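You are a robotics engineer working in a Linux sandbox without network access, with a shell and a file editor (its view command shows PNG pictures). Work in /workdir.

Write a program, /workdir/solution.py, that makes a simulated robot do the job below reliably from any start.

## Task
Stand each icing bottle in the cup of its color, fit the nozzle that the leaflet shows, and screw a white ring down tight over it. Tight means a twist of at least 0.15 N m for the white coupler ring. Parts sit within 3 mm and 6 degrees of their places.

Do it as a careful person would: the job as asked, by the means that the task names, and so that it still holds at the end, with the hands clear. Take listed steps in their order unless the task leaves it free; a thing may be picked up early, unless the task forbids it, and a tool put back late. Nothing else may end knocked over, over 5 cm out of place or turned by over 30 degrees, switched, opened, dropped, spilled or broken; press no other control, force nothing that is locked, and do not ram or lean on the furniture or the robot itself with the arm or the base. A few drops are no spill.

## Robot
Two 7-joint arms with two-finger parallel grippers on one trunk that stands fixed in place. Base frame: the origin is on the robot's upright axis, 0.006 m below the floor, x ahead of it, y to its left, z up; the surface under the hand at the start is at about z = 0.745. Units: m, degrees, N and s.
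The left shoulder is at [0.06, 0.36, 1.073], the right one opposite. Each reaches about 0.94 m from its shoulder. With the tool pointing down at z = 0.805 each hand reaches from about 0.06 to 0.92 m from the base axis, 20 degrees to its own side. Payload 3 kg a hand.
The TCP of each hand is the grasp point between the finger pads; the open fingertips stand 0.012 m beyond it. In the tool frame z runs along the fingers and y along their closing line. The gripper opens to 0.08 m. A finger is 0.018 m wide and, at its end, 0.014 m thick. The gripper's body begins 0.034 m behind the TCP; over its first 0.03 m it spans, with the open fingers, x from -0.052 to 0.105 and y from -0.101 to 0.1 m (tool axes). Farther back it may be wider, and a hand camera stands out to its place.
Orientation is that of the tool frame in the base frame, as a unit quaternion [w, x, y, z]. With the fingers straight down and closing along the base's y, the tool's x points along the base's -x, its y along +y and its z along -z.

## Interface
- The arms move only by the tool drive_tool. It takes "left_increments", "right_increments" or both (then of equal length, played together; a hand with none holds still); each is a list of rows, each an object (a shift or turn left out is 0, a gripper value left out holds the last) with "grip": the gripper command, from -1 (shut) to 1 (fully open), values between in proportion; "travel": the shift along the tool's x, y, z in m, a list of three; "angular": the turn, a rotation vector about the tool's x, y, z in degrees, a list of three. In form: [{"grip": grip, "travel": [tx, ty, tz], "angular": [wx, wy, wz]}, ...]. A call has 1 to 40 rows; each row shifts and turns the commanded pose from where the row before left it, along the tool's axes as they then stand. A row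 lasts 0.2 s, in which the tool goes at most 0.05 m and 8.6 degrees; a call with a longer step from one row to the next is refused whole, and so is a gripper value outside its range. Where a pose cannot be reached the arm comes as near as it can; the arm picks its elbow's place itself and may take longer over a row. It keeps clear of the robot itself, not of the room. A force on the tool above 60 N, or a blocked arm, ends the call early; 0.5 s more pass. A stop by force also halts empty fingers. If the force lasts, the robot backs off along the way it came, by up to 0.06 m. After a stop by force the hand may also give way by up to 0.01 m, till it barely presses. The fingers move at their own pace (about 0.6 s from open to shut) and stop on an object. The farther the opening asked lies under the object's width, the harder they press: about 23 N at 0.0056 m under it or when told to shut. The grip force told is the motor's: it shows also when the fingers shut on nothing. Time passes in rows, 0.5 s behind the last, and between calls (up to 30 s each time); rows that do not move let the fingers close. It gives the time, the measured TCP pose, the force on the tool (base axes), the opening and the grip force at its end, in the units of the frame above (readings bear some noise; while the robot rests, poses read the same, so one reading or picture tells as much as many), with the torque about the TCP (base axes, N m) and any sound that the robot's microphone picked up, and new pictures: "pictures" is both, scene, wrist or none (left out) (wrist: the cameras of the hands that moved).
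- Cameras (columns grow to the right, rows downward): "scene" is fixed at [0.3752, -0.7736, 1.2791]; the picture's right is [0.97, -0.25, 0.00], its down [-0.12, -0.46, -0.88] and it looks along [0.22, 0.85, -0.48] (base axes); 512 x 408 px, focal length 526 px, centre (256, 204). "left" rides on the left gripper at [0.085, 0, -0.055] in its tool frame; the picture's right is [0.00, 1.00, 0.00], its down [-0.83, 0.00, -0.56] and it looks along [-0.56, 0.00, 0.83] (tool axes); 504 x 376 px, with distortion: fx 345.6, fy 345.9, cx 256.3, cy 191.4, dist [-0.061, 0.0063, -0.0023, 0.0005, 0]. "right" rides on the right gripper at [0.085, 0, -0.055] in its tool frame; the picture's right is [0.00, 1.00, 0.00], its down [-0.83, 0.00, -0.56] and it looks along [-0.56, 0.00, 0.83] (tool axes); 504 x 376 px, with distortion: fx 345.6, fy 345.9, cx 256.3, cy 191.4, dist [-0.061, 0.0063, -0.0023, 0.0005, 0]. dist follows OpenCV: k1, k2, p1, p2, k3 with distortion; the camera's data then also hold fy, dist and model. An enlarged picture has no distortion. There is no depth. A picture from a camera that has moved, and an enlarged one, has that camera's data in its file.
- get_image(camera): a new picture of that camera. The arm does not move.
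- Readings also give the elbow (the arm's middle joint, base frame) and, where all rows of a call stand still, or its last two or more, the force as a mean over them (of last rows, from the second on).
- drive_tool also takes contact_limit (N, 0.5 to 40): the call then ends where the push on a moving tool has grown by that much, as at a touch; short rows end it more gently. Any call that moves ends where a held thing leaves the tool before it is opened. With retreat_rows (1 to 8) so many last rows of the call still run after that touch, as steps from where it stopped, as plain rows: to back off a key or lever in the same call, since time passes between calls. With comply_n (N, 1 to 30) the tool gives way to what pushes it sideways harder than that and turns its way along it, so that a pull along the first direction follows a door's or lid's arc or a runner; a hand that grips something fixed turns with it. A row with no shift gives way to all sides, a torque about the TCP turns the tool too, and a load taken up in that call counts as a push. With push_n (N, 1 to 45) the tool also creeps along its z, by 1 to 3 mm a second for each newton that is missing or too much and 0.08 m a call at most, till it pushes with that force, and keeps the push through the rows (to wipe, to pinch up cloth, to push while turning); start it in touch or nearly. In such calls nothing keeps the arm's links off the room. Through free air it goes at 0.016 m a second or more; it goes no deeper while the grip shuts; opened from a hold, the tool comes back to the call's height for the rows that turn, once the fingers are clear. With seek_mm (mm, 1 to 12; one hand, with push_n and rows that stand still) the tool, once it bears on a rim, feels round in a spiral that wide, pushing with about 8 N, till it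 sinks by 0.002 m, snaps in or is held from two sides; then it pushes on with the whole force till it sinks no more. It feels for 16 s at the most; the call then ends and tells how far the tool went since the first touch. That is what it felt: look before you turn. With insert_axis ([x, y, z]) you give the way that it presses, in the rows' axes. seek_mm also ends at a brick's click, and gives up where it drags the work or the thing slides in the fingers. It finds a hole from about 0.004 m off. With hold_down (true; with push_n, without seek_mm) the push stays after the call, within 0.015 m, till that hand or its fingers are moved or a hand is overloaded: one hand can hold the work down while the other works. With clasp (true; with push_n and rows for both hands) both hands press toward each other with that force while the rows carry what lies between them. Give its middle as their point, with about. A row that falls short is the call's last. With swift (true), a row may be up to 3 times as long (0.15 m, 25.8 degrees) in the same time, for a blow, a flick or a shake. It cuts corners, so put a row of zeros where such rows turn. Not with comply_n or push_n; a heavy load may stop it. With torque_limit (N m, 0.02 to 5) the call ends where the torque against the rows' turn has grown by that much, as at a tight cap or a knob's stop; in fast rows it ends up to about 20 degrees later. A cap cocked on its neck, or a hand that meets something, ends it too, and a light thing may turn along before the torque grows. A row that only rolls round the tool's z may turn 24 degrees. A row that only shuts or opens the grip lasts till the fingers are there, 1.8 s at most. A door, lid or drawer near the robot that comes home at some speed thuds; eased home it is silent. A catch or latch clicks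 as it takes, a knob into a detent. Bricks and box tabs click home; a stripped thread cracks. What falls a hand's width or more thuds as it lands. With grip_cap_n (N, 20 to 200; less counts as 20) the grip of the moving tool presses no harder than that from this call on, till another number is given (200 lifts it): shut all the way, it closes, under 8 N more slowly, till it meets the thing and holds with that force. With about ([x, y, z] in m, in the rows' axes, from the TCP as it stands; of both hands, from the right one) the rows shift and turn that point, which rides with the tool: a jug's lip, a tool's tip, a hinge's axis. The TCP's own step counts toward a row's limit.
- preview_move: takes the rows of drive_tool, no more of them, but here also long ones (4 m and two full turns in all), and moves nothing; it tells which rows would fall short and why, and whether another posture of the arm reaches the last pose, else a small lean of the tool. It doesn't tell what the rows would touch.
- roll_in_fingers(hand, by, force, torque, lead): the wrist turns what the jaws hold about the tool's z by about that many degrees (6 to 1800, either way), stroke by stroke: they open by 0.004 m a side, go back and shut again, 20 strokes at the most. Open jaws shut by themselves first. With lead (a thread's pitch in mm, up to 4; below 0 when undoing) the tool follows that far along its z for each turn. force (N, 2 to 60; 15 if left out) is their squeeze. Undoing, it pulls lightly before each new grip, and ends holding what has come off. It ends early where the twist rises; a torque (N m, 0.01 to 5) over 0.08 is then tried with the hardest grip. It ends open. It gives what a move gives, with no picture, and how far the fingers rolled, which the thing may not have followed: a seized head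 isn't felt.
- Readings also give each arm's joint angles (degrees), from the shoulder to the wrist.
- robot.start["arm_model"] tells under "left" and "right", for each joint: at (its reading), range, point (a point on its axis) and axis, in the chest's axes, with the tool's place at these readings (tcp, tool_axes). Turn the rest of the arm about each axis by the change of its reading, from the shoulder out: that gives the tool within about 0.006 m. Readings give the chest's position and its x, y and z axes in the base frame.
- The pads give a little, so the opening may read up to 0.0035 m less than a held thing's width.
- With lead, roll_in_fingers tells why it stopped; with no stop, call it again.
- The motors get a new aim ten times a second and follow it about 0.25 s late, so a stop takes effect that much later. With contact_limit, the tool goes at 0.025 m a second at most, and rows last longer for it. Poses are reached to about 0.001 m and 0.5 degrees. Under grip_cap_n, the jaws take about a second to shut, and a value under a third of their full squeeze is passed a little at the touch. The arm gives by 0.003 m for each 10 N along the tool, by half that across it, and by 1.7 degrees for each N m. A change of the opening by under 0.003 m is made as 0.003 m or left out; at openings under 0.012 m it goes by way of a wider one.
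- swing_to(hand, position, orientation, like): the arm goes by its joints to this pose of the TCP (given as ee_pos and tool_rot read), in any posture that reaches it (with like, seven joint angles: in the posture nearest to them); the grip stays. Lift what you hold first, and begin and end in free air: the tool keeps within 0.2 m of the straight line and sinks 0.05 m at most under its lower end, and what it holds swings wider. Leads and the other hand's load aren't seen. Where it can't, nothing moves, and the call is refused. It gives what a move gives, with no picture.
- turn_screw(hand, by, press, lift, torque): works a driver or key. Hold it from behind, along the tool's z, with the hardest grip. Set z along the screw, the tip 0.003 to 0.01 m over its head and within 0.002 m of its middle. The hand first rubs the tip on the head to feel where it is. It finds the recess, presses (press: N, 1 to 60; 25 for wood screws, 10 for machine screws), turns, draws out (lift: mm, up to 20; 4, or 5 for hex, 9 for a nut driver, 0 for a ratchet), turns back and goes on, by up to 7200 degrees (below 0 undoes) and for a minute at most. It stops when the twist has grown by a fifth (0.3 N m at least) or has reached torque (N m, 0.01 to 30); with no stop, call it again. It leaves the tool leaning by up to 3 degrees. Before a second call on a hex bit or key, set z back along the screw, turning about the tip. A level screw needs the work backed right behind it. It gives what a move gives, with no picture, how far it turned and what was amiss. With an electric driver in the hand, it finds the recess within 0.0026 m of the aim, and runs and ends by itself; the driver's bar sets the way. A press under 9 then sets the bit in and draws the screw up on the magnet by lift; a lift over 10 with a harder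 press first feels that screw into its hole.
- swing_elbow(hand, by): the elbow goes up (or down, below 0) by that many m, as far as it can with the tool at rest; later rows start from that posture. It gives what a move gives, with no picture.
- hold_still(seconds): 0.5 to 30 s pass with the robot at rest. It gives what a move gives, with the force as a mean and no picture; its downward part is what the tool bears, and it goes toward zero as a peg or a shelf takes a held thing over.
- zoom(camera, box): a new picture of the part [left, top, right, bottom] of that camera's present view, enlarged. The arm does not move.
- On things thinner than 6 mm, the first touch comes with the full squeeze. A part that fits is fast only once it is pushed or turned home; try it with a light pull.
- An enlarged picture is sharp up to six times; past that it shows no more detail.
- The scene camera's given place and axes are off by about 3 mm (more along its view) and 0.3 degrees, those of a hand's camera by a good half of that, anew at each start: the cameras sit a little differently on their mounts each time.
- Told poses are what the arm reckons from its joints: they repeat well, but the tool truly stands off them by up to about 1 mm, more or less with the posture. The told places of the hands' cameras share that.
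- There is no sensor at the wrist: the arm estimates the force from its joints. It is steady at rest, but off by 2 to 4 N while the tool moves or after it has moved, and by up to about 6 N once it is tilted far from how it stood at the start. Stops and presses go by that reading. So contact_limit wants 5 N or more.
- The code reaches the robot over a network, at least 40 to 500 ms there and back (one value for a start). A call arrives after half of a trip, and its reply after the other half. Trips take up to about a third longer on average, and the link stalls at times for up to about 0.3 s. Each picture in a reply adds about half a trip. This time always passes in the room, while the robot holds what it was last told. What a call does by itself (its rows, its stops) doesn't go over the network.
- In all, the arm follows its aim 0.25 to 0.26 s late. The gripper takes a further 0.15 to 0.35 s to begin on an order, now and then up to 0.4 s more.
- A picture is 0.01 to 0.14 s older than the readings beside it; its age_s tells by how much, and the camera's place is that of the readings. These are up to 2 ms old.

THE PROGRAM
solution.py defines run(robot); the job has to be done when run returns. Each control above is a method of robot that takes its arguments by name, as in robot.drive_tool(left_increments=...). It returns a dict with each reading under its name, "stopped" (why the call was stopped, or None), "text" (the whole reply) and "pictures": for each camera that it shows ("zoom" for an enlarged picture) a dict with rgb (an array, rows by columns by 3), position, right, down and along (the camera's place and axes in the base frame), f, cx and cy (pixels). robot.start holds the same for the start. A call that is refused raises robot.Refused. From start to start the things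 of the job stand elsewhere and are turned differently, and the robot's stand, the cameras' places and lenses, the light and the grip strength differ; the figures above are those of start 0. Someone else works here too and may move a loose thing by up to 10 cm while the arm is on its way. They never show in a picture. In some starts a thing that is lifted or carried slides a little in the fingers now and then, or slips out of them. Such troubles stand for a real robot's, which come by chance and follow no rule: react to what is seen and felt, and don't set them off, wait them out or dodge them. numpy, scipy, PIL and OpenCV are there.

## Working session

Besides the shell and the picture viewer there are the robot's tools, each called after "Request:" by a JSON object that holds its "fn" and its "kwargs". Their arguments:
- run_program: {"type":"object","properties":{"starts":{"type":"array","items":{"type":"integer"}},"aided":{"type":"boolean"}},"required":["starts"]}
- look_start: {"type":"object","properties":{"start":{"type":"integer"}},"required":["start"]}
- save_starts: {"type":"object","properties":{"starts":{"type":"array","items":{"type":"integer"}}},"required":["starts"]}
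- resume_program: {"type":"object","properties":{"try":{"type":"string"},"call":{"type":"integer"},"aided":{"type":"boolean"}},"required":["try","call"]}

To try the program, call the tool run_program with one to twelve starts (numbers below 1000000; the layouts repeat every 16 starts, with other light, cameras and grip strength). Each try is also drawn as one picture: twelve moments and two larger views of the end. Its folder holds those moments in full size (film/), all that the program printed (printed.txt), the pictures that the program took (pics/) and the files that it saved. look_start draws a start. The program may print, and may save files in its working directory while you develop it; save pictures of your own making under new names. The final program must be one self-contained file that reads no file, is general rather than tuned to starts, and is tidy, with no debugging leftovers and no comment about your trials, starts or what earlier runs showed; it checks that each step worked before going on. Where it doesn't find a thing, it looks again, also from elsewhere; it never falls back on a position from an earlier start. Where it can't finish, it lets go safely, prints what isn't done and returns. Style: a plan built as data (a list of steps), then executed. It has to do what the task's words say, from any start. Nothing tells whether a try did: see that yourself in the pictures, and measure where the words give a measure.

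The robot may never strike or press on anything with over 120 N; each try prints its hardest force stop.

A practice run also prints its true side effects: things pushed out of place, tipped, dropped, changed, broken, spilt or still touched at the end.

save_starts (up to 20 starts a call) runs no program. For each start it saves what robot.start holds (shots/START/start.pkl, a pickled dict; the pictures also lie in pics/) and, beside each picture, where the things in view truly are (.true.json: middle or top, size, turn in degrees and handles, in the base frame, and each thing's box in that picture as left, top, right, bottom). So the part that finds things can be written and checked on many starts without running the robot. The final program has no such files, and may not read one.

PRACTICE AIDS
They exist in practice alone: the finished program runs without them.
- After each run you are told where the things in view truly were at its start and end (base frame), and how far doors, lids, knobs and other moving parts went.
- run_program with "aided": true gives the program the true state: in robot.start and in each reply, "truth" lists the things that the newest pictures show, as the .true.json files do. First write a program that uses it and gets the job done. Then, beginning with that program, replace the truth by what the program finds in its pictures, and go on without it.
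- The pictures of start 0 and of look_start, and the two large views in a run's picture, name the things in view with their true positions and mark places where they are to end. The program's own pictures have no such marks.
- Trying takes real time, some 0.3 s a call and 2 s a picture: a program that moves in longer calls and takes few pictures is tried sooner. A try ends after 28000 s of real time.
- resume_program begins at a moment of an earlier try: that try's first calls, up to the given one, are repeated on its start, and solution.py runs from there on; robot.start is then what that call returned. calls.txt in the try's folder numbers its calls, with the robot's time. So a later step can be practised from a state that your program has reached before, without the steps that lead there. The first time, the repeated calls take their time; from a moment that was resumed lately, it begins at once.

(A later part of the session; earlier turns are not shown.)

View /workdir/dev/v.png

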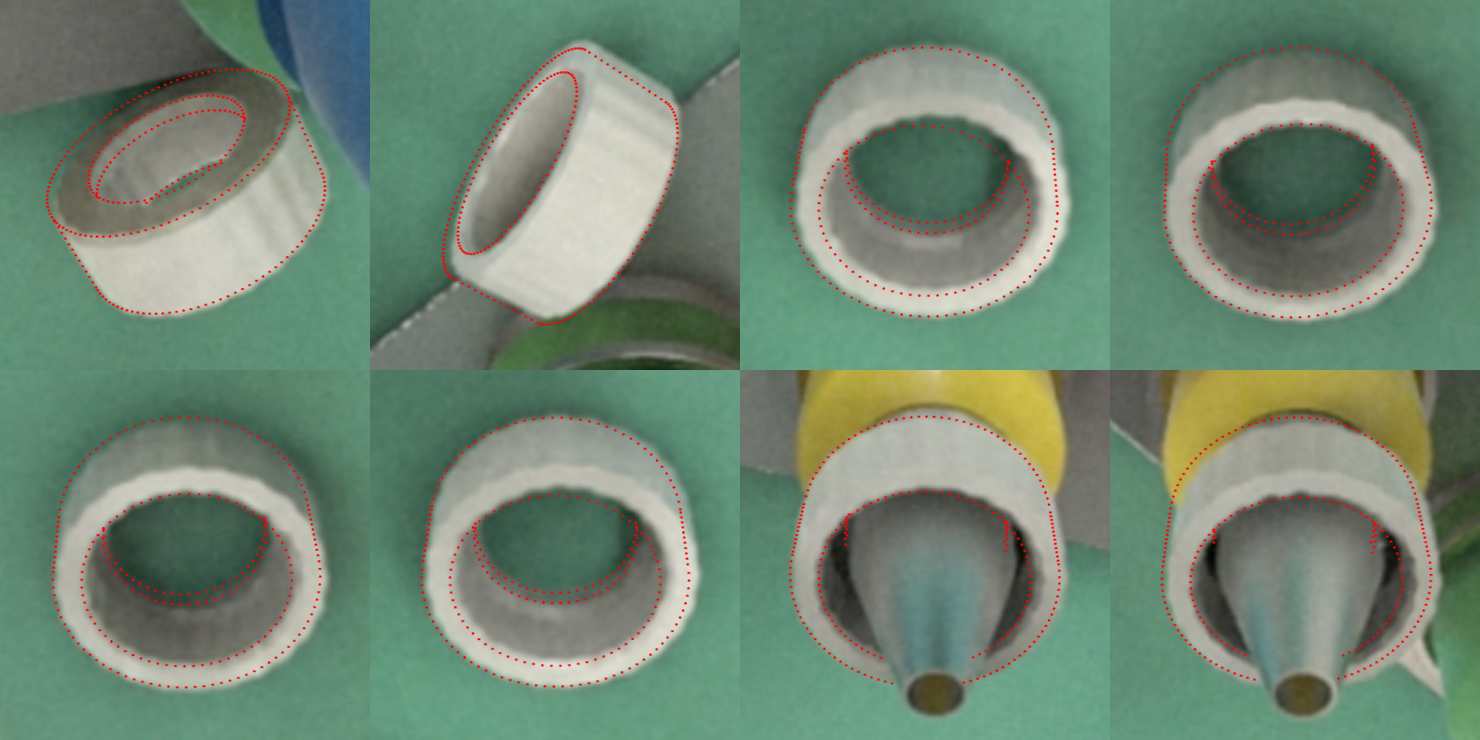

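```bash
cd /workdir; wc -l src/*.py; cat src/00_head.py src/10_shapes.py src/30_scene.py
```

```text
   93 src/00_head.py
  179 src/10_shapes.py
   58 src/15_gripper.py
  283 src/20_vision.py
  322 src/30_scene.py
  166 src/40_arm.py
  181 src/45_planner.py
  579 src/50_job.py
 1861 total
"""Icing set: stand each bottle in its cup, fit its nozzle, screw a ring down tight.

All parts are solids of revolution.  They are found, in any pose, by matching their
outlines to the edges in several pictures of the hand cameras.  The job is a list of
steps (see make_plan); each step looks before it acts, checks what came of it, and is
taken up again if a part was moved, slid in the fingers or fell.

Lengths are in metres and angles in degrees, unless a table of sizes says millimetres.
"""
import itertools
from collections import Counter, namedtuple
from contextlib import suppress
from copy import copy
from dataclasses import dataclass, replace
from functools import partial

import cv2
import numpy as np
from scipy import ndimage
from scipy.spatial import cKDTree
from scipy.spatial.transform import Rotation

MM = 0.001
X, Y, Z = np.eye(3)
DOWN = np.diag([-1.0, 1.0, -1.0])  # tool axes with the fingers straight down


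# ------------------------------------------------------------------------ geometry

def norm(v):
    return np.linalg.norm(v, axis=-1)


def unit(v):
    return v / np.maximum(norm(v), 1e-12)[..., None]


def turn(axis, degrees):
    return Rotation.from_rotvec(np.radians(degrees) * np.asarray(axis)).as_matrix()


def angle(a, b):
    return np.degrees(np.arctan2(norm(np.cross(a, b)), np.sum(a * b, axis=-1)))


def angle_about(a, b, axis):
    return np.degrees(np.arctan2(np.cross(a, b) @ axis, a @ b))


def swing(a, b):
    """The smallest rotation that takes direction a to direction b."""
    return turn(unit(np.cross(a, b + [1e-9, 2e-9, 0])), angle(a, b))


def wrap(degrees):
    return (degrees + 180) % 360 - 180


def lattice(*ranges):
    """All points whose coordinates come from the given ranges."""
    return np.stack(np.meshgrid(*ranges, indexing='ij'), -1).reshape(-1, len(ranges))


def spaced(low, high, step):
    return np.linspace(low, high, int(np.ceil((high - low) / step)) + 1)


class Pose(namedtuple('Pose', 'pos rot')):
    """A frame: its origin, and its axes as the columns of a matrix."""

    @property
    def axis(self):
        return self.rot[:, 2]

    def world(self, points):
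        return points @ self.rot.T + self.pos

    def local(self, points):
        return (points - self.pos) @ self.rot

    def inverse(self):
        return Pose(-self.pos @ self.rot, self.rot.T)

    def shifted(self, by):
        return Pose(self.pos + by, self.rot)

    def is_near(self, other, distance, degrees):
        return norm(self.pos - other.pos) < distance and angle(self.rot.T, other.rot.T).max() < degrees

    def __matmul__(self, other):
        return Pose(self.world(other.pos), self.rot @ other.rot)


# -------------------------------------------------------------------------- shapes

class Solid:
    """A solid of revolution about z, at its nominal size.

    outer and inner list (radius, height) in mm from the base up; a third entry marks a
    circle that shows as an edge even where it is no part of the silhouette.  coat gives
    the heights between which the outside has the colour that the thing is named for.
    """

    def __init__(self, name, coat, outer, inner=()):
        self.name = name
        corners = list(outer) + list(inner[::-1] or [(0, outer[-1][1]), (0, 0)])
        self.corners = np.array([c[:2] for c in corners]) * MM
        self.marked = np.array([len(c) > 2 for c in corners])
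        self.outer = self.corners[:len(outer)]
        self.inner = self.corners[len(outer):][::-1]
        self.radius, self.height = self.corners.max(0)
        self.reach = np.hypot(self.radius, self.height / 2)
        self.sides = np.roll(self.corners, -1, 0) - self.corners
        self.normals = unit(self.sides[:, ::-1] * [1, -1])
        self.skin = np.concatenate([
            self.circle(*(corner + share * side), 2.5 * MM)[0]
            for corner, side in zip(self.corners, self.sides)
            for share in spaced(0, 1, 2.5 * MM / norm(side))[:-1]])
        self.coat = np.concatenate([self.circle(self.radius_at(z), z, 2.5 * MM)[0]
                                    for z in spaced(*coat, 2.5) * MM])

    @staticmethod
    def circle(radius, height, step):
        """Points of a circle about z, and their outward directions."""
        a = np.linspace(0, 2 * np.pi, int(2 * np.pi * radius / step) + 1, endpoint=False)
        out = np.stack([np.cos(a), np.sin(a), 0 * a], -1)
        return radius * out + height * Z, out

    def radius_at(self, height):
        return np.interp(height, self.outer[:, 1], self.outer[:, 0])

    def droop(self, axes):
        """How far the lowest point lies below the middle, for each direction of the axis."""
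        r, z = self.corners.T
        return (norm(axes[..., :2])[..., None] * r - axes[..., 2:] * (z - self.height / 2)).max(-1)

    def contains(self, points, slack=0.25 * MM):
        r, z = np.hypot(points[..., 0], points[..., 1]), points[..., 2]
        return ((z > slack) & (z < self.height - slack)
                & (r < self.radius_at(z) - slack)
                & (r > np.interp(z, self.inner[:, 1], self.inner[:, 0]) + slack))

    def hides(self, points, eye):
        """Which of the points the solid screens from the eye."""
        rays = unit(eye - points)
        gap = self.height / 2 * Z - points
        nearest = np.sum(gap * rays, -1)
        close = norm(gap - nearest[:, None] * rays) < self.reach
        along = nearest[close, None] + np.linspace(-self.reach, self.reach, 40)
        probes = points[close, None] + along[..., None] * rays[close, None]
        close[close] = (self.contains(probes) & (along > 0)).any(1)
        return close

    def outline(self, eye, step):
        """Points and tangents of the edges that an eye at this place sees."""
        points, tangents = [], []
        bearing, off_axis = np.arctan2(eye[1], eye[0]), np.hypot(eye[0], eye[1])
        for i, ((r, z), (nr, nz), side) in enumerate(zip(self.corners, self.normals, self.sides)):
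            rim, out = self.circle(r, z, step)
            sight = np.stack([np.sum((eye - rim) * out, -1), eye[2] - rim[:, 2]], -1)
            before, after = sight @ self.normals[i - 1] > 0, sight @ self.normals[i] > 0
            convex = self.normals[i - 1] @ side < 0
            shown = (before | after if convex else before & after) if self.marked[i] \
                else (before != after) & convex
            shown &= r > 0
            points.append(rim[shown])
            tangents.append(out[shown][:, [1, 0, 2]] * [-1, 1, 0])
            graze = nr * r + nz * (z - eye[2])
            if nr > 0 and abs(graze) < nr * off_axis:
                stations = (r, z) + np.arange(step / 2, norm(side), step)[:, None] * unit(side)
                for a in bearing + np.arccos(graze / (nr * off_axis)) * np.array([-1, 1]):
                    plane = np.array([[np.cos(a), np.sin(a), 0], Z])
                    points.append(stations @ plane)
                    tangents.append(np.tile(unit(side) @ plane, (len(stations), 1)))
        points, tangents = np.concatenate(points), np.concatenate(tangents)
        seen = ~self.hides(points, eye)
        return points[seen], tangents[seen]


class Wire:
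    """Straight edges, given by their ends in mm, that are always in sight."""
    height = 0.0

    def __init__(self, segments):
        self.segments = np.array(segments) * MM
        self.reach = norm(self.segments).max()

    def outline(self, eye, step):
        runs = [(a + np.arange(step / 2, norm(b - a), step)[:, None] * unit(b - a), unit(b - a))
                for a, b in self.segments]
        return (np.concatenate([points for points, _ in runs]),
                np.concatenate([np.tile(way, (len(points), 1)) for points, way in runs]))


def nozzle_solid(tip, mouth):
    return Solid('nozzle', (5, 32), [(15.1, 0), (15.1, 1.2), (12.9, 1.21), (12.9, 12), (tip, 42)],
                 [(12, 0, 'edge'), (11, 11), (1, 13), (1, 41.99), mouth])


BOTTLE = Solid('bottle', (20, 59),
               [(23.5, 0), (25, 2), (25, 55.5), (14.9, 63.3, 'edge'), (15.6, 66),
                (15.7, 76.3), (9.55, 76.31), (9.55, 82.5), (8, 86.2), (6.8, 86.3, 'edge')])
RING = Solid('ring', (2, 15), [(20.85, 0), (20.85, 16, 'edge')],
             [(16.4, 0, 'edge'), (16.4, 13), (13.4, 13.01, 'edge'), (13.4, 16, 'edge')])
CUP = Solid('cup', (8, 15), [(26.3, 0), (26.31, 5.99), (31, 6, 'edge'), (31, 17, 'edge'), (30.6, 19.5)],
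            [(26.2, 0, 'edge'), (26.2, 17, 'edge'), (28.4, 19.5)])
NOZZLES = {'blue': nozzle_solid(5.8, (4.5, 42)),
           'gold': nozzle_solid(6.8, (5.5, 42, 'edge')),
           'silver': nozzle_solid(4.4, (3.6, 42, 'edge'))}
ICINGS = ('pink', 'yellow', 'green')
SHAPES = {'bottle': dict.fromkeys(ICINGS, BOTTLE), 'ring': {'white': RING}, 'nozzle': NOZZLES}


@dataclass(eq=False)
class Thing:
    """A shape at a size and a place."""
    shape: object
    scale: float
    pose: Pose
    colour: str = ''
    match: float = 0.0    # how well the pictures bore that out
    seated: bool = False  # it has been put in its place, and so stands upright
    fast: bool = False    # it cannot leave its place

    def __str__(self):
        return f'{self.colour} {self.shape.name}'

    @property
    def kind(self):
        return self.shape.name

    @property
    def middle(self):
        return self.station(self.shape.height / 2)

    @property
    def tilt(self):
        return angle(self.pose.axis, Z)

    @property
    def bottom(self):
        return self.middle[2] - self.shape.droop(self.pose.axis) * self.scale

    @property
    def skin(self):
        return self.pose.world(self.shape.skin * self.scale)

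    def station(self, height):
        """The point of the axis at this nominal height."""
        return self.pose.pos + self.pose.axis * height * self.scale

    def placed(self, middle, rot):
        return replace(self, pose=Pose(middle - rot[:, 2] * self.shape.height * self.scale / 2, rot))

    def overlaps(self, other):
        """Whether both could be sightings of the same thing."""
        return self.kind == other.kind and norm(self.middle - other.middle) < 15 * MM

    def nominal(self, points):
        return self.pose.local(points) / self.scale

    def contains(self, points, slack):
        return self.shape.contains(self.nominal(points), slack)

    def hides(self, points, eye):
        return self.shape.hides(self.nominal(points), self.nominal(eye))

    def outline(self, eye, step):
        points, tangents = self.shape.outline(self.nominal(eye), step)
        return self.pose.world(points * self.scale), tangents @ self.pose.rot.T


# --------------------------------------------------------------------------- scene

PLATE = 4 * MM     # nominal heights over the table: the caddy's plate,
BOARD = 10 * MM    # the peg board
PEG = 18 * MM      # and its pegs
REACH = 0.94       # parts are not sought farther ahead than the arms get
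# The share of its outline that the pictures have to show before a part is believed.
SURE = {'bottle': 0.5, 'ring': 0.5, 'nozzle': 0.43}
LIKELY = {'bottle': 0.38, 'ring': 0.42, 'nozzle': 0.33, 'cup': 0.4}
CERTAIN = 0.58
LEAD = 0.6  # the share of SURE that is worth a closer look


class Setback(Exception):
    """Something did not go as planned; the step has to look and try again."""


class Unseen(Setback):
    """There is no good view of something."""


class DeadEnd(Setback):
    """A setback that trying again will hardly mend."""


def sheet(origin, first, second, step):
    """Points that fill the parallelogram spanned by two vectors."""
    shares = lattice(spaced(0, 1, step / norm(first)), spaced(0, 1, step / norm(second)))
    return origin + shares @ np.array([first, second])


def biggest_patch(mask):
    labels, count = ndimage.label(mask)
    return mask & (labels == 1 + np.argmax(np.bincount(labels.ravel(), minlength=count + 2)[1:]))


class Leaflet:
    """The leaflet on its stand.  Its frame has x to the reader's right and y up the page."""
    SLOPE = 55
    ASPECT = 0.77

    def __init__(self, foot):
        """Place it by the straight run among points that may belong to its lower edge."""
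        if len(foot) < 50:
            raise Setback('the leaflet is not in sight')
        frames = [turn(Z, heading - 90) for heading in np.arange(-45, 45, 0.5)]
        depths = [np.sort(foot @ frame[:, 1]) for frame in frames]
        votes = np.array([np.searchsorted(d, d + 8 * MM) - np.arange(len(d)) for d in depths])
        best, first = np.unravel_index(votes.argmax(), votes.shape)
        across, back, up = (foot @ frames[best]).T
        edge = np.sort(across[abs(back - depths[best][first] - 4 * MM) < 6 * MM])
        left, *_, right = max(np.split(edge, np.flatnonzero(np.diff(edge) > 0.06) + 1), key=len)
        self.frame = Pose(frames[best] @ [(left + right) / 2, depths[best][first], up[0]],
                          frames[best] @ turn(X, self.SLOPE))
        self.width = right - left + 4 * MM
        self.height = self.ASPECT * self.width

    def bulk(self):
        """Points that fill the room taken by the leaflet and its stand."""
        width = self.width + 0.01
        face = self.frame.world(sheet(-width / 2 * X, width * X, (self.height + 0.015) * Y, 12 * MM))
        return np.concatenate([face - share * (face - self.frame.pos) * Z for share in (0, 0.4, 0.75)])

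    def hides(self, points, eye):
        points, eye = self.frame.local(points), self.frame.local(eye)
        depth = np.minimum(points[..., 2:], 0)
        x, y, _ = np.moveaxis(points + (eye - points) * depth / (depth - eye[2]), -1, 0)
        return (points[..., 2] < -MM) & (abs(x) < self.width / 2) & (y > 0) & (y < self.height)

    @property
    def last_picture(self):
        """The middle of the picture of the finished set."""
        return self.frame.world(0.23 * self.height * Y)

    def read(self, view):
        """Which nozzle the finished set shows on the bottle of each colour."""
        page = lattice(np.arange(60, -61, -1), np.arange(-100, 101), [0])[:, [1, 0, 2]] * self.width / 400
        page = (self.last_picture + page @ self.frame.rot.T).reshape(121, 201, 3)
        seen, rgb = view.sees(page), sample(view.rgb, view.project(page))
        if seen.mean() < 0.8:
            raise Unseen('the leaflet is partly out of sight')
        tints = seen * (chroma(rgb) - chroma(np.median(rgb[seen], 0)))
        shoulders = []
        for icing in ICINGS:
            share = tints / PALETTE[icing]
            painted = (abs(share) > 0.6) & (abs(np.angle(share)) < 0.45)
            rows, columns = np.nonzero(biggest_patch(ndimage.binary_opening(painted, iterations=3)))
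            if len(rows) < 100:
                raise Unseen(f'the leaflet shows no {icing} bottle')
            shoulders.append(complex(columns.mean(), rows.min()))
        spacing = np.ptp(np.real(shoulders)) / 2
        spot = spacing * as_complex(lattice(np.linspace(-0.06, 0.06, 5), np.linspace(-0.52, -0.34, 7)))
        above = as_complex(sample(as_pairs(tints), np.add.outer(shoulders, spot))).mean(1)
        readings = sorted((sum(abs(PALETTE[name] - tint) ** 2 for name, tint in zip(names, above)), names)
                          for names in itertools.permutations(NOZZLES))
        if readings[1][0] - readings[0][0] < 0.3:
            raise Unseen('the nozzles on the leaflet cannot be told apart')
        return dict(zip(ICINGS, readings[0][1]))


class Scene:
    """What is known of the table and of all that stands on it."""

    def __init__(self, views):
        self.parts, self.cups = [], {}
        self.lost = []     # parts that turned out not to be where they seemed
        self.leads = []    # what else the last views showed that might be a missing part, the likeliest first
        self.botched = []  # tool poses at which a grasp failed
        self.find_level(views)
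        self.find_caddy(views)
        self.map_table(views)
        self.fixed = cKDTree(np.concatenate(self.fixtures))

    # Things that stay where they are

    def find_level(self, views):
        """The table's height and the size of the set, from the bottles and rings on it."""
        search = Search(views, [], np.array([0.6, 0, 0.745]))
        spots = lattice(spaced(0.3, 0.9, 3 * MM), spaced(-0.65, 0.5, 3 * MM))
        levels = 0.742 + np.array([-0.012, -0.004, 0.004, 0.012])
        found = [refine(refine(thing, views, ANY_SIZE), views, ANY_SIZE) for shape in (RING, BOTTLE)
                 for thing in search.best(shape, 1.0, spots, levels, STANDING, 3)]
        found = [thing for thing in found if thing.match > SURE[thing.kind]]
        if len(found) < 3:
            raise Setback('too few bottles and rings are in sight')
        heights = np.array([thing.pose.pos[2] for thing in found])
        self.table = heights[abs(heights - np.sort(heights)[1]) < 3 * MM].mean()
        self.scale = np.median([thing.scale for thing in found])

    def find_caddy(self, views):
        floor = self.table + PLATE * self.scale
        search = Search(views, [], np.array([0.6, 0, floor]))
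        spots = lattice(spaced(0.35, 0.85, 2.5 * MM), spaced(-0.5, 0.45, 2.5 * MM))
        guesses = search.best(CUP, self.scale, spots, [floor], STANDING, 8)
        found = [refine(cup, views, LEVEL) for cup in guesses]
        rows = [(a, b, c) for a, b, c in itertools.permutations(found, 3)
                if 0.065 < norm(a.middle - b.middle) < 0.12
                and norm(a.middle + c.middle - 2 * b.middle) < 8 * MM]
        if not rows:
            raise Setback('the caddy is not in sight')
        row = max(rows, key=lambda cups: sum(cup.match for cup in cups))
        tints = [tint_of(cup, views, row) for cup in row]
        names = min(itertools.permutations(ICINGS),
                    key=lambda names: sum(abs(PALETTE[n] - tint) ** 2 for n, tint in zip(names, tints)))
        self.cups = {name: replace(cup, colour=name, seated=True, fast=True) for name, cup in zip(names, row)}
        along = unit(row[2].middle - row[0].middle)
        length, width = 0.3 * self.scale * along, 0.09 * self.scale * np.cross(Z, along)
        self.fixtures = [sheet(row[1].pose.pos - (length + width) / 2, length, width, 4 * MM)]

    def map_table(self, views):
        """The table's extent, the leaflet and the peg board, from where the table's colour shows."""
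        xs, ys = np.arange(0.2, 1.2, 4 * MM), np.arange(-0.9, 0.8, 4 * MM)
        cells = lattice(xs, ys, [self.table]).reshape(len(xs), len(ys), 3)
        middle = (abs(cells[..., 0] - 0.55) < 0.2) & (abs(cells[..., 1] + 0.05) < 0.45)
        bare, white = np.zeros(middle.shape, bool), np.zeros(middle.shape)
        for view in views:
            seen, rgb = view.sees(cells), sample(cv2.GaussianBlur(view.rgb, (0, 0), 1), view.project(cells))
            table = np.median(rgb[seen & middle], 0)
            alike = abs(chroma(rgb) - chroma(table)) < 0.16
            pale = ~alike & (abs(chroma(rgb) - PALETTE['white']) < 0.25) & (rgb[..., 0] > 1.4 * table[0])
            bare |= seen & alike & (rgb.sum(-1) > 0.5 * table.sum())
            white += seen * np.where(pale, 1, -1)
        top = biggest_patch(ndimage.binary_opening(bare, iterations=3))
        hull = cv2.convexHull(np.argwhere(top)[:, ::-1])[:, 0]
        inside = cv2.fillConvexPoly(np.uint8(top), hull, 1) > 0
        behind = cells[..., 0] > min(cup.middle[0] for cup in self.cups.values()) + 0.05
        footprint = biggest_patch(ndimage.binary_opening(inside & ~bare & behind, iterations=9))
        foot = ndimage.binary_dilation(footprint, iterations=20) & ~bare & np.roll(bare, 2, 0)
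        self.leaflet = Leaflet(cells[foot & inside])
        self.fixtures.append(self.leaflet.bulk())
        for view in views:
            view.leaflet = self.leaflet
        inside &= ~self.leaflet.hides(cells, 100 * Z)
        self.spots = cells[ndimage.binary_erosion(inside, iterations=3) & (cells[..., 0] < REACH)][:, :2]
        self.place_board(cells, inside & (white > 0), views)
        corners = cells[hull[:, 1], hull[:, 0]]
        for a, b in zip(corners, np.roll(corners, 1, 0)):
            if abs(b - a)[0] > abs(b - a)[1] or a[0] > 0.7:  # all sides but the near one may have a wall
                self.fixtures.append(sheet(a, b - a, 0.45 * Z, 15 * MM))

    def place_board(self, cells, white, views):
        half = np.array([100, 30, 0])
        corners = half * np.array([(1, 1, 0), (-1, 1, 0), (-1, -1, 0), (1, -1, 0)])
        rim = Wire(list(zip(corners, np.roll(corners, 1, 0))))
        offsets = (cells[:61, :61] - cells[30, 30]) / self.scale / MM
        guesses = []
        for heading in range(0, 180, 4):
            stamp = (abs(offsets @ turn(Z, heading)) <= half).all(-1)
            filled = cv2.filter2D(np.float32(white), -1, stamp / stamp.sum())
            centre = cells.reshape(-1, 3)[filled.argmax()] + 14 * MM * Z
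            guesses.append(Thing(rim, self.scale, Pose(centre, turn(Z, heading)), match=filled.max()))
        board = max(guesses, key=lambda guess: guess.match)
        self.board = board.middle
        if board.match < 0.5:
            return
        board = refine(board, views, (20, 20, 5, 0, 0, 10, 0), spans=(8, 5, 3, 2, 1))
        length, width = (board.pose.rot * 2 * half * MM * self.scale).T[:2]
        top = sheet(board.middle - (length + width) / 2, length, width, 4 * MM)
        peg = np.concatenate([Solid.circle(r * MM, PEG * self.scale, 3 * MM)[0] for r in (4, 8)])
        self.fixtures += [top, top[::3] - 6 * MM * Z]
        foot = np.append(board.middle[:2], self.table)
        self.fixtures += [peg + foot + share * length for share in (-0.32, 0, 0.32)]

    # Loose parts

    def things(self, without=()):
        return [thing for thing in [*self.cups.values(), *self.parts] if thing not in without]

    def of_kind(self, kind):
        return [part for part in self.parts if part.kind == kind]

    def missing(self, kind):
        """The colours of the parts of this kind whose place is not known."""
        known = [part.colour for part in self.of_kind(kind)]
        return ['white'] * (3 - len(known)) if kind == 'ring' else [c for c in SHAPES[kind] if c not in known]

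    def confirm(self, guess, views, others):
        """Fit a guessed part and name its colour; its match is 0 if it cannot be there."""
        shapes = SHAPES[guess.kind]
        others = [o for o in others if norm(o.middle - guess.middle) < 0.15]
        part = refine(guess, views, ANY_POSE, others, (2.5, 1.6, 1.0))
        tint = tint_of(part, views, others)
        colour = nearest_colour(tint, shapes)
        part = refine(replace(part, shape=shapes[colour], colour=colour), views, ANY_POSE, others, (1.2, 0.7))
        if part.tilt < 10:
            straight = refine(part.placed(part.middle, np.eye(3)), views, UPRIGHT, others, (1.2, 0.7))
            if straight.match > 0.93 * part.match:
                part = straight
        skin = part.skin[::3]
        leeway = max([5 * MM] + [norm(view.eye - part.middle) / 50 for view in views])
        sunk = part.bottom < self.table - leeway or any(
            np.mean(o.contains(skin + 3 * MM * Z, 2 * MM) & o.contains(skin - 3 * MM * Z, 2 * MM)) > 0.04
            for o in others)
        props = np.concatenate([self.fixed_near(part.middle, 0.07)] + [o.skin for o in others])
        afloat = part.bottom > self.table + leeway and cKDTree(props).query(skin)[0].min() > 5 * MM
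        if sunk or afloat or abs(tint - PALETTE[colour]) > 0.3 + 0.3 * abs(PALETTE[colour]):
            part.match = 0.0
        return part

    def seek(self, kind, views, spots, levels, axes):
        """Likely poses of a part of this kind, the best first."""
        if not len(spots):
            return []
        others = self.things()
        search = Search(views, [o for o in others if o.shape is not CUP], np.append(spots.mean(0), levels[0]))
        shape = SHAPES[kind][self.missing(kind)[0]]
        found = [self.confirm(guess, [view for view in views if view.sees(guess.middle)], others)
                 for guess in search.best(shape, self.scale, spots, levels, axes, 12)]
        return sorted(found, key=lambda part: -part.match)

    def discover(self, views, closely=True):
        """Seek the missing parts: standing first, then on the bottles, lying and, in close views, leaning.
        The odder a pose, the better it has to match."""
        def in_sight(spots, level):
            return spots[sum(view.sees(np.insert(spots, 2, level, 1)) for view in views) > 1]

        def on_bottles():
            around = lattice(*[spaced(-10 * MM, 10 * MM, 2.5 * MM)] * 2)
            return np.reshape([bottle.middle[:2] + around for bottle in self.of_kind('bottle')], (-1, 2))

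        low, high = np.array([0, PLATE, BOARD]), spaced(66 * MM, 96 * MM, 3 * MM)
        rounds = [(False, low, dict.fromkeys(SHAPES, STANDING)),
                  (True, high, dict.fromkeys(('ring', 'nozzle'), directions(0, 15, 30))),
                  (False, low, RESTING),
                  (False, np.array([0, 5, 11, 20]) * MM, dict.fromkeys(SHAPES, ANY_AXIS))]
        self.leads = []
        for raised, levels, axes in rounds if closely else rounds[:-1]:
            levels = self.table + self.scale * levels
            for kind in filter(self.missing, axes):
                spots = in_sight(on_bottles() if raised else self.spots, levels[0] + 0.01)
                for part in filter(self.is_news, self.seek(kind, views, spots, levels, axes[kind])):
                    if self.credit(part) > SURE[kind]:
                        self.parts.append(part)
                    elif self.credit(part) > LEAD * SURE[kind] and not any(map(part.overlaps, self.leads)):
                        self.leads.append(part)
        self.leads = sorted(filter(self.is_news, self.leads), key=self.credit, reverse=True)

    def credit(self, part):
        """A part's match, less a deduction for not standing and another for not lying flat on the table."""
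        return part.match - 0.06 * (part.tilt > 10) * (1 + (part.bottom > self.table + 2.5 * MM))

    def is_news(self, part):
        """Whether a sighting is of a missing part, and not of something that was taken for one before."""
        return (part.colour in self.missing(part.kind) and not any(map(part.overlaps, self.parts))
                and not any(part.overlaps(other) and part.match < min(other.match + 0.1, CERTAIN)
                            for other in self.lost))

    def showing(self, thing, views):
        """The views that show enough of a thing to judge it by."""
        others = [other for other in self.things([thing]) if norm(other.middle - thing.middle) < 0.15]

        def extent(view, screens):
            return len(visible_outline(thing, view, screens)[0])

        return [view for view in views if view.sees(thing.skin[::10]).mean() > 0.85
                and norm(view.eye - thing.middle) < 0.5 and extent(view, others) > 0.3 * extent(view, [])]

    def update(self, views):
        """Correct what these views show anew, forget what is gone, and seek what is missing."""
        for thing in self.things():
            showing = self.showing(thing, views)
            if len(showing) < 2:
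                continue
            if thing.seated:
                freedom = LEVEL if thing.shape is CUP else UPRIGHT
                seen = refine(thing, showing, freedom, self.things([thing]))
            else:
                seen = self.confirm(thing, showing, self.things([thing]))
            if seen.match > (SURE if seen.tilt > 10 else LIKELY)[thing.kind] and seen.colour == thing.colour:
                thing.pose, thing.match = seen.pose, seen.match
            elif not thing.fast:
                self.forget(thing)
        self.discover(views)

    def forget(self, part):
        self.parts.remove(part)
        self.lost.append(part)

    def fixed_near(self, point, radius):
        return self.fixed.data[self.fixed.query_ball_point(point, radius)]
```

```bash
cd /workdir; sed -n 1,330p src/50_job.py
```

```text
# ------------------------------------------------------------------------ handling

ENTRY = {'bottle': 20 * MM, 'nozzle': 10 * MM, 'ring': 45 * MM}  # how deep each part goes onto its seat
IN_FINGERS = (0, 1, 10, 0, 0, 0, 5)  # what one camera can tell of a held part, in the tool's axes


def has_stayed(thing, seen):
    return seen.match > 0.25 and norm(seen.middle - thing.middle) < 5 * MM


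class Handler:
    """Looks at things and moves them, with one hand at a time while the other one rests."""

    def __init__(self, robot):
        self.arms = [Arm(robot, side) for side in ('left', 'right')]
        self.arm = self.arms[0]  # the one at work
        self.held = None         # the part in its fingers, posed in the tool's frame
        self.first_sight = None  # and how it looked when it was taken
        self.scene = None
        self.surveys = 0

    def use(self, arm):
        for other in self.arms:
            if other is not arm:
                self.park(other)
        self.arm = arm

    def park(self, arm):
        """Lift the hand to the height of its shoulder, and fold the arm from there."""
        if norm(arm.tool.pos - arm.rest.pos) > 0.02:
            self.arm = arm
            inward = max(-arm.sign * angle_about(X, arm.tool.pos - arm.shoulder, Z), 5)
            aloft = arm.shoulder + turn(Z, -arm.sign * inward) @ (0.56 * X)
            self.travel(arm.upright(aloft, np.clip(arm.posture(arm.tool).twist, -120, 120)))
            arm.fold()

    def travel(self, goal):
        """Go to a pose by a clear route; a held part comes down slowly at the end."""
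        arm = self.arm
        arm.raise_elbow()
        load = self.held.skin[::8] if self.held else None
        route = Room(self.scene).route(arm, goal, load) if self.scene else [goal]
        for pose in route:
            if self.held and pose.pos[2] < arm.tool.pos[2] - 5 * MM:
                arm.feel(pose, 5 * MM, 10)
            else:
                arm.move(pose)

    # Looking

    def survey(self):
        """Look over the whole table, from other places each time."""
        forward, aside, height = ((0, 0, 1.06), (0.07, -0.06, 1.03), (-0.03, -0.03, 1.0))[self.surveys % 3]
        self.surveys += 1
        views = []
        for arm, ys in zip(self.arms, ((0.32, 0.18, 0.02), (-0.5, -0.32, -0.14))):
            self.use(arm)
            self.park(arm)
            for x, y, lean in [(0.46, y, 22) for y in ys] + [(0.62, y, 12) for y in ys[::-1]]:
                rot = turn(X, 8 if y > 0.3 else 0) @ turn(Y, lean) @ DOWN
                self.travel(Pose(np.array([x + forward, y + aside, height]), rot))
                if arm.opening < 0.07:
                    arm.grip(0.08)
                views.append(self.look())
        self.scene = self.scene or Scene(views)
        self.scene.discover(views, closely=False)
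        self.follow_leads()

    def look(self):
        return self.arm.look(self.scene and self.scene.leaflet)

    def views_of(self, point, distance, count, headings=range(0, 360, 30), favourite=None):
        """Views of a point from several sides, all by the favourite arm if it can, else by the nearer one."""
        room, views = Room(self.scene), []
        for arm in sorted(self.arms, key=lambda arm: (arm is not favourite, self.remoteness(arm, point))):
            poses = room.viewpoints(arm, point, distance, count, headings)
            if len(poses) >= min(count, 2):
                self.use(arm)
                for pose in poses:
                    self.travel(pose)
                    views.append(self.look())
                return views
        raise Unseen('no camera can get a view of the place')

    def remoteness(self, arm, point):
        return norm(arm.shoulder - point) - 0.1 * (arm is self.arm)

    def inspect(self, point, favourite=None):
        self.scene.update(self.views_of(point, 0.18, 2, favourite=favourite))

    def examine(self, part):
        """Look closely at a part; tells whether it is there."""
        try:
            self.inspect(part.middle)
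        except Unseen:
            self.scene.forget(part)
        return part in self.scene.parts

    def follow_leads(self):
        """Examine the likeliest of the things that might be a missing part."""
        for lead in self.scene.leads[:3]:
            if lead.colour in self.scene.missing(lead.kind):
                self.scene.parts.append(lead)
                self.examine(lead)

    def verify(self, parts):
        """Examine those parts of which there is some doubt."""
        for part in parts:
            if part in self.scene.parts and (part.match < CERTAIN or part.tilt > 10):
                self.examine(part)

    def search(self, wanted):
        """Look for missing parts, till wanted() lists none: around where one was last,
        all over the table, and where it may hide."""
        scene = self.scene
        foot = scene.leaflet.frame.world(np.outer([-0.45, 0, 0.45], scene.leaflet.width * X))
        nooks = [scene.board, *(cup.middle for cup in scene.cups.values()), *foot]
        traces = [part.middle for part in scene.lost if part.colour in wanted()][-2:]
        for place in [*traces, None, *nooks, None]:
            if not wanted():
                return
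            known = list(scene.parts)
            with suppress(Unseen):
                if place is None:
                    self.survey()
                else:
                    scene.update(self.views_of(np.append(place[:2], scene.table + 0.02), 0.3, 3))
                    self.follow_leads()
            self.verify([part for part in scene.parts if part not in known])
        if wanted():
            scene.lost.clear()
            raise DeadEnd(f'no {" or ".join(wanted())} part is to be seen')

    # Taking and setting down

    def pick_up(self, part, hold):
        self.use(hold.arm)
        try:
            self.close_on(part, hold)
        except Setback:
            self.scene.botched.append(hold.tool)
            raise
        self.scene.parts.remove(part)
        centred = self.arm.tool.local(hold.part.pose.pos) * (X + Z)
        in_hand = Pose(centred, hold.tool.rot.T @ hold.part.pose.rot)
        self.held = replace(part, pose=in_hand, match=0.0, seated=False)
        self.first_sight = self.sight_of(self.held, self.look())

    def close_on(self, part, hold):
        """Take a last look from just over the part, go down to it and shut the fingers."""
        arm, hover = hold.arm, hold.tool.shifted(-HOVER * hold.tool.axis)
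        self.travel(hover)
        arm.grip(hold.opening)
        arm.settle(hover, 1.2 * MM)
        view = self.look()
        seen = refine(part, [view], LEVEL, self.scene.things([part]))
        if self.scene.showing(part, [view]) and not has_stayed(part, seen):
            raise Setback(f'the {part} is no longer where it was')
        arm.feel(hold.tool, 5 * MM, 9)
        if norm(arm.tool.pos - hold.tool.pos) > 4 * MM:
            arm.back_off()
            raise Setback(f'something is in the way of the {part}')
        arm.settle(hold.tool, 1 * MM)
        arm.grip(0)
        if not -5 * MM < arm.opening - width_at(part, hold.tool) < 6 * MM:
            arm.grip(hold.opening)
            arm.back_off()
            raise Setback(f'the fingers missed the {part}')

    def carried(self):
        """The held part, where it is now."""
        return replace(self.held, pose=self.arm.tool @ self.held.pose)

    def sight_of(self, held, view):
        """How far out along the fingers, and how big, a held part looks."""
        tool = self.arm.tool
        seen = refine(replace(held, pose=tool @ held.pose), [view], IN_FINGERS, axes=tool.rot)
        return replace(seen, pose=tool.inverse() @ seen.pose)

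    def has_slid(self, view):
        before, now = self.first_sight, self.sight_of(self.first_sight, view)
        return (abs(now.scale / before.scale - 1) > 0.04 or norm(now.middle - before.middle) > 2 * MM
                or now.match < 0.6 * before.match)

    def set_down(self, seat=None, support=None):
        """Put the held part on its seat, or on the table if it cannot go there as it is held,
        and look at the result."""
        arm, target = self.arm, (seat or self.carried()).middle
        for _ in range(4):
            transfer = Transfer(self.scene, self.arms, self.carried(), seat, target)
            hold = transfer.setting_down(arm, self.held.pose.inverse())
            if not hold:
                raise Setback(f'there is no room to set the {self.held} down')
            if seat and norm(hold.part.middle - seat.middle) < MM:
                seat, down = None, self.seat_on(support, hold.tool)
            else:
                self.travel(hold.tool.shifted(1.1 * AMPLE * Z))
                down = self.lower(hold.tool, 0) < 15 * MM
            if down:
                self.let_go(hold.opening)
                self.inspect(hold.part.middle, arm)
                return
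        raise Setback(f'the {self.held} does not go down')

    def seat_on(self, support, tool):
        """Bring the held part down on its support; tells whether it went home."""
        entry = ENTRY[self.held.kind] * self.held.scale
        self.travel(tool.shifted((entry + 1.1 * AMPLE) * Z))
        view = self.look()
        seen = refine(support, [view], LEVEL, self.scene.things([support]) + [self.carried()])
        steady = has_stayed(support, seen)
        if self.has_slid(view) or not (steady or support.fast):
            return False
        tool = tool.shifted(steady * (seen.middle - support.middle) / 2)
        if self.lower(tool, min(entry, 20 * MM)) > 4 * MM:
            self.arm.wriggle()
            self.check_held()
        return self.arm.tool.pos[2] - tool.pos[2] < 5 * MM

    def lower(self, tool, entry):
        """Lower the held part till it bears on something; tells how far short of the pose that was."""
        arm, near = self.arm, tool.shifted((entry + 4 * MM) * Z)
        arm.move(tool.shifted((arm.tool.pos - tool.pos) * Z))
        if not arm.feel(near, 5 * MM, 8):
            arm.settle(near)
            arm.feel(tool.shifted(-8 * MM * Z))
        self.check_held()
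        return arm.tool.pos[2] - tool.pos[2]

    def check_held(self):
        """Tell from the opening whether the held part has slid down to a thinner place, or slipped out."""
        if not self.held:
            return
        arm, part = self.arm, self.carried()
        for drop in spaced(0, 45 * MM, 3 * MM):
            slid = replace(part, pose=part.pose.shifted(-drop * Z))
            if arm.opening > max(width_at(slid, arm.tool) - 7 * MM, 8 * MM):
                self.held = replace(slid, pose=arm.tool.inverse() @ slid.pose)
                return
        self.held = None
        self.scene.lost.append(part)
        arm.grip(arm.opening + 20 * MM)
        raise Setback(f'the {part} slipped out of the fingers')

    def let_go(self, opening):
        self.scene.parts.append(self.carried())
        self.held = None
        self.arm.grip(opening)
        self.arm.back_off()

    def recover(self):
        """After a setback: end up with an empty hand."""
        arm = self.arm
        arm.wait(2)
        self.check_held()
        try:
            if self.held and self.carried().bottom > self.scene.table + 10 * MM:
                self.set_down()
        finally:
            self.check_held()
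            if self.held:
                arm.feel(arm.tool.shifted((self.scene.table - self.carried().bottom - 5 * MM) * Z))
                self.let_go(arm.opening + 15 * MM)


# ------------------------------------------------------------------------ screwing

THREAD = 3 * MM  # nominal pitch
STROKE = 290     # how far the wrist turns at a time
TIGHT = 0.15     # N m
READINGS = 12    # of the torque, for one measure
HARDEST = 50     # N; the push stays under the force at which the robot stops


class Press:
    """Bears down with the fingertips.  The arm gives, so its aim lies deeper than the tool."""
    GIVE, GIVE_ACROSS, CREEP = 0.52 * MM, 0.2 * MM, 0.13 * MM  # for each newton

    def __init__(self, arm, spot):
        self.arm, self.spot = arm, spot
        self.offset = np.zeros(3)  # of the aim, since the touch
        self.idle = arm.force      # what the force reads in free air

    def __enter__(self):
        self.touch(-STROKE / 2)
        return self

    def __exit__(self, *failure):
        self.release()

    def touch(self, twist):
        arm = self.arm
        arm.settle(arm.upright(self.spot, twist))
        self.idle = arm.force
        if not arm.feel(arm.tool.shifted(-18 * MM * Z), 2 * MM, 6):
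            raise Setback('the fingertips found no ring')

    def release(self):
        self.arm.shift(-self.offset, 3)
        self.arm.shift(5 * MM * Z, 1)
        self.offset = np.zeros(3)

    def bear(self, newtons):
        """Push straight down with this force, or as near to it as the robot lets the arm."""
        arm = self.arm
        for _ in range(9):
            force = arm.force - self.idle
            more = np.clip(min(newtons - force[2], HARDEST - arm.force[2]), -14, 14)
            if abs(more) < 2.5 and norm(force[:2]) < 5:
                return
            across = (self.CREEP * more * unit((arm.shoulder - arm.tool.pos) * (X + Y))
                      + self.GIVE_ACROSS * force + 0.3 * (self.spot - arm.tool.pos))
            by = across * (X + Y) - self.GIVE * more * Z
            self.offset += by
            self.check(arm.shift(by, 2))

    def turn(self, newtons, degrees, step):
        """Turn under a push, from a fresh touch if the fingertips have wandered.
        Tells their height and the torque at the end."""
        arm = self.arm
        if norm((arm.tool.pos - self.spot)[:2]) > 3.2 * MM:
            self.release()
            self.touch(arm.posture(arm.tool).twist)
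        self.bear(newtons)
        self.check(arm.roll(degrees, step))
        return arm.tool.pos[2] - FINGERTIP, arm.torque[2]

    def check(self, stopped):
        if stopped:
            self.offset = np.zeros(3)
```

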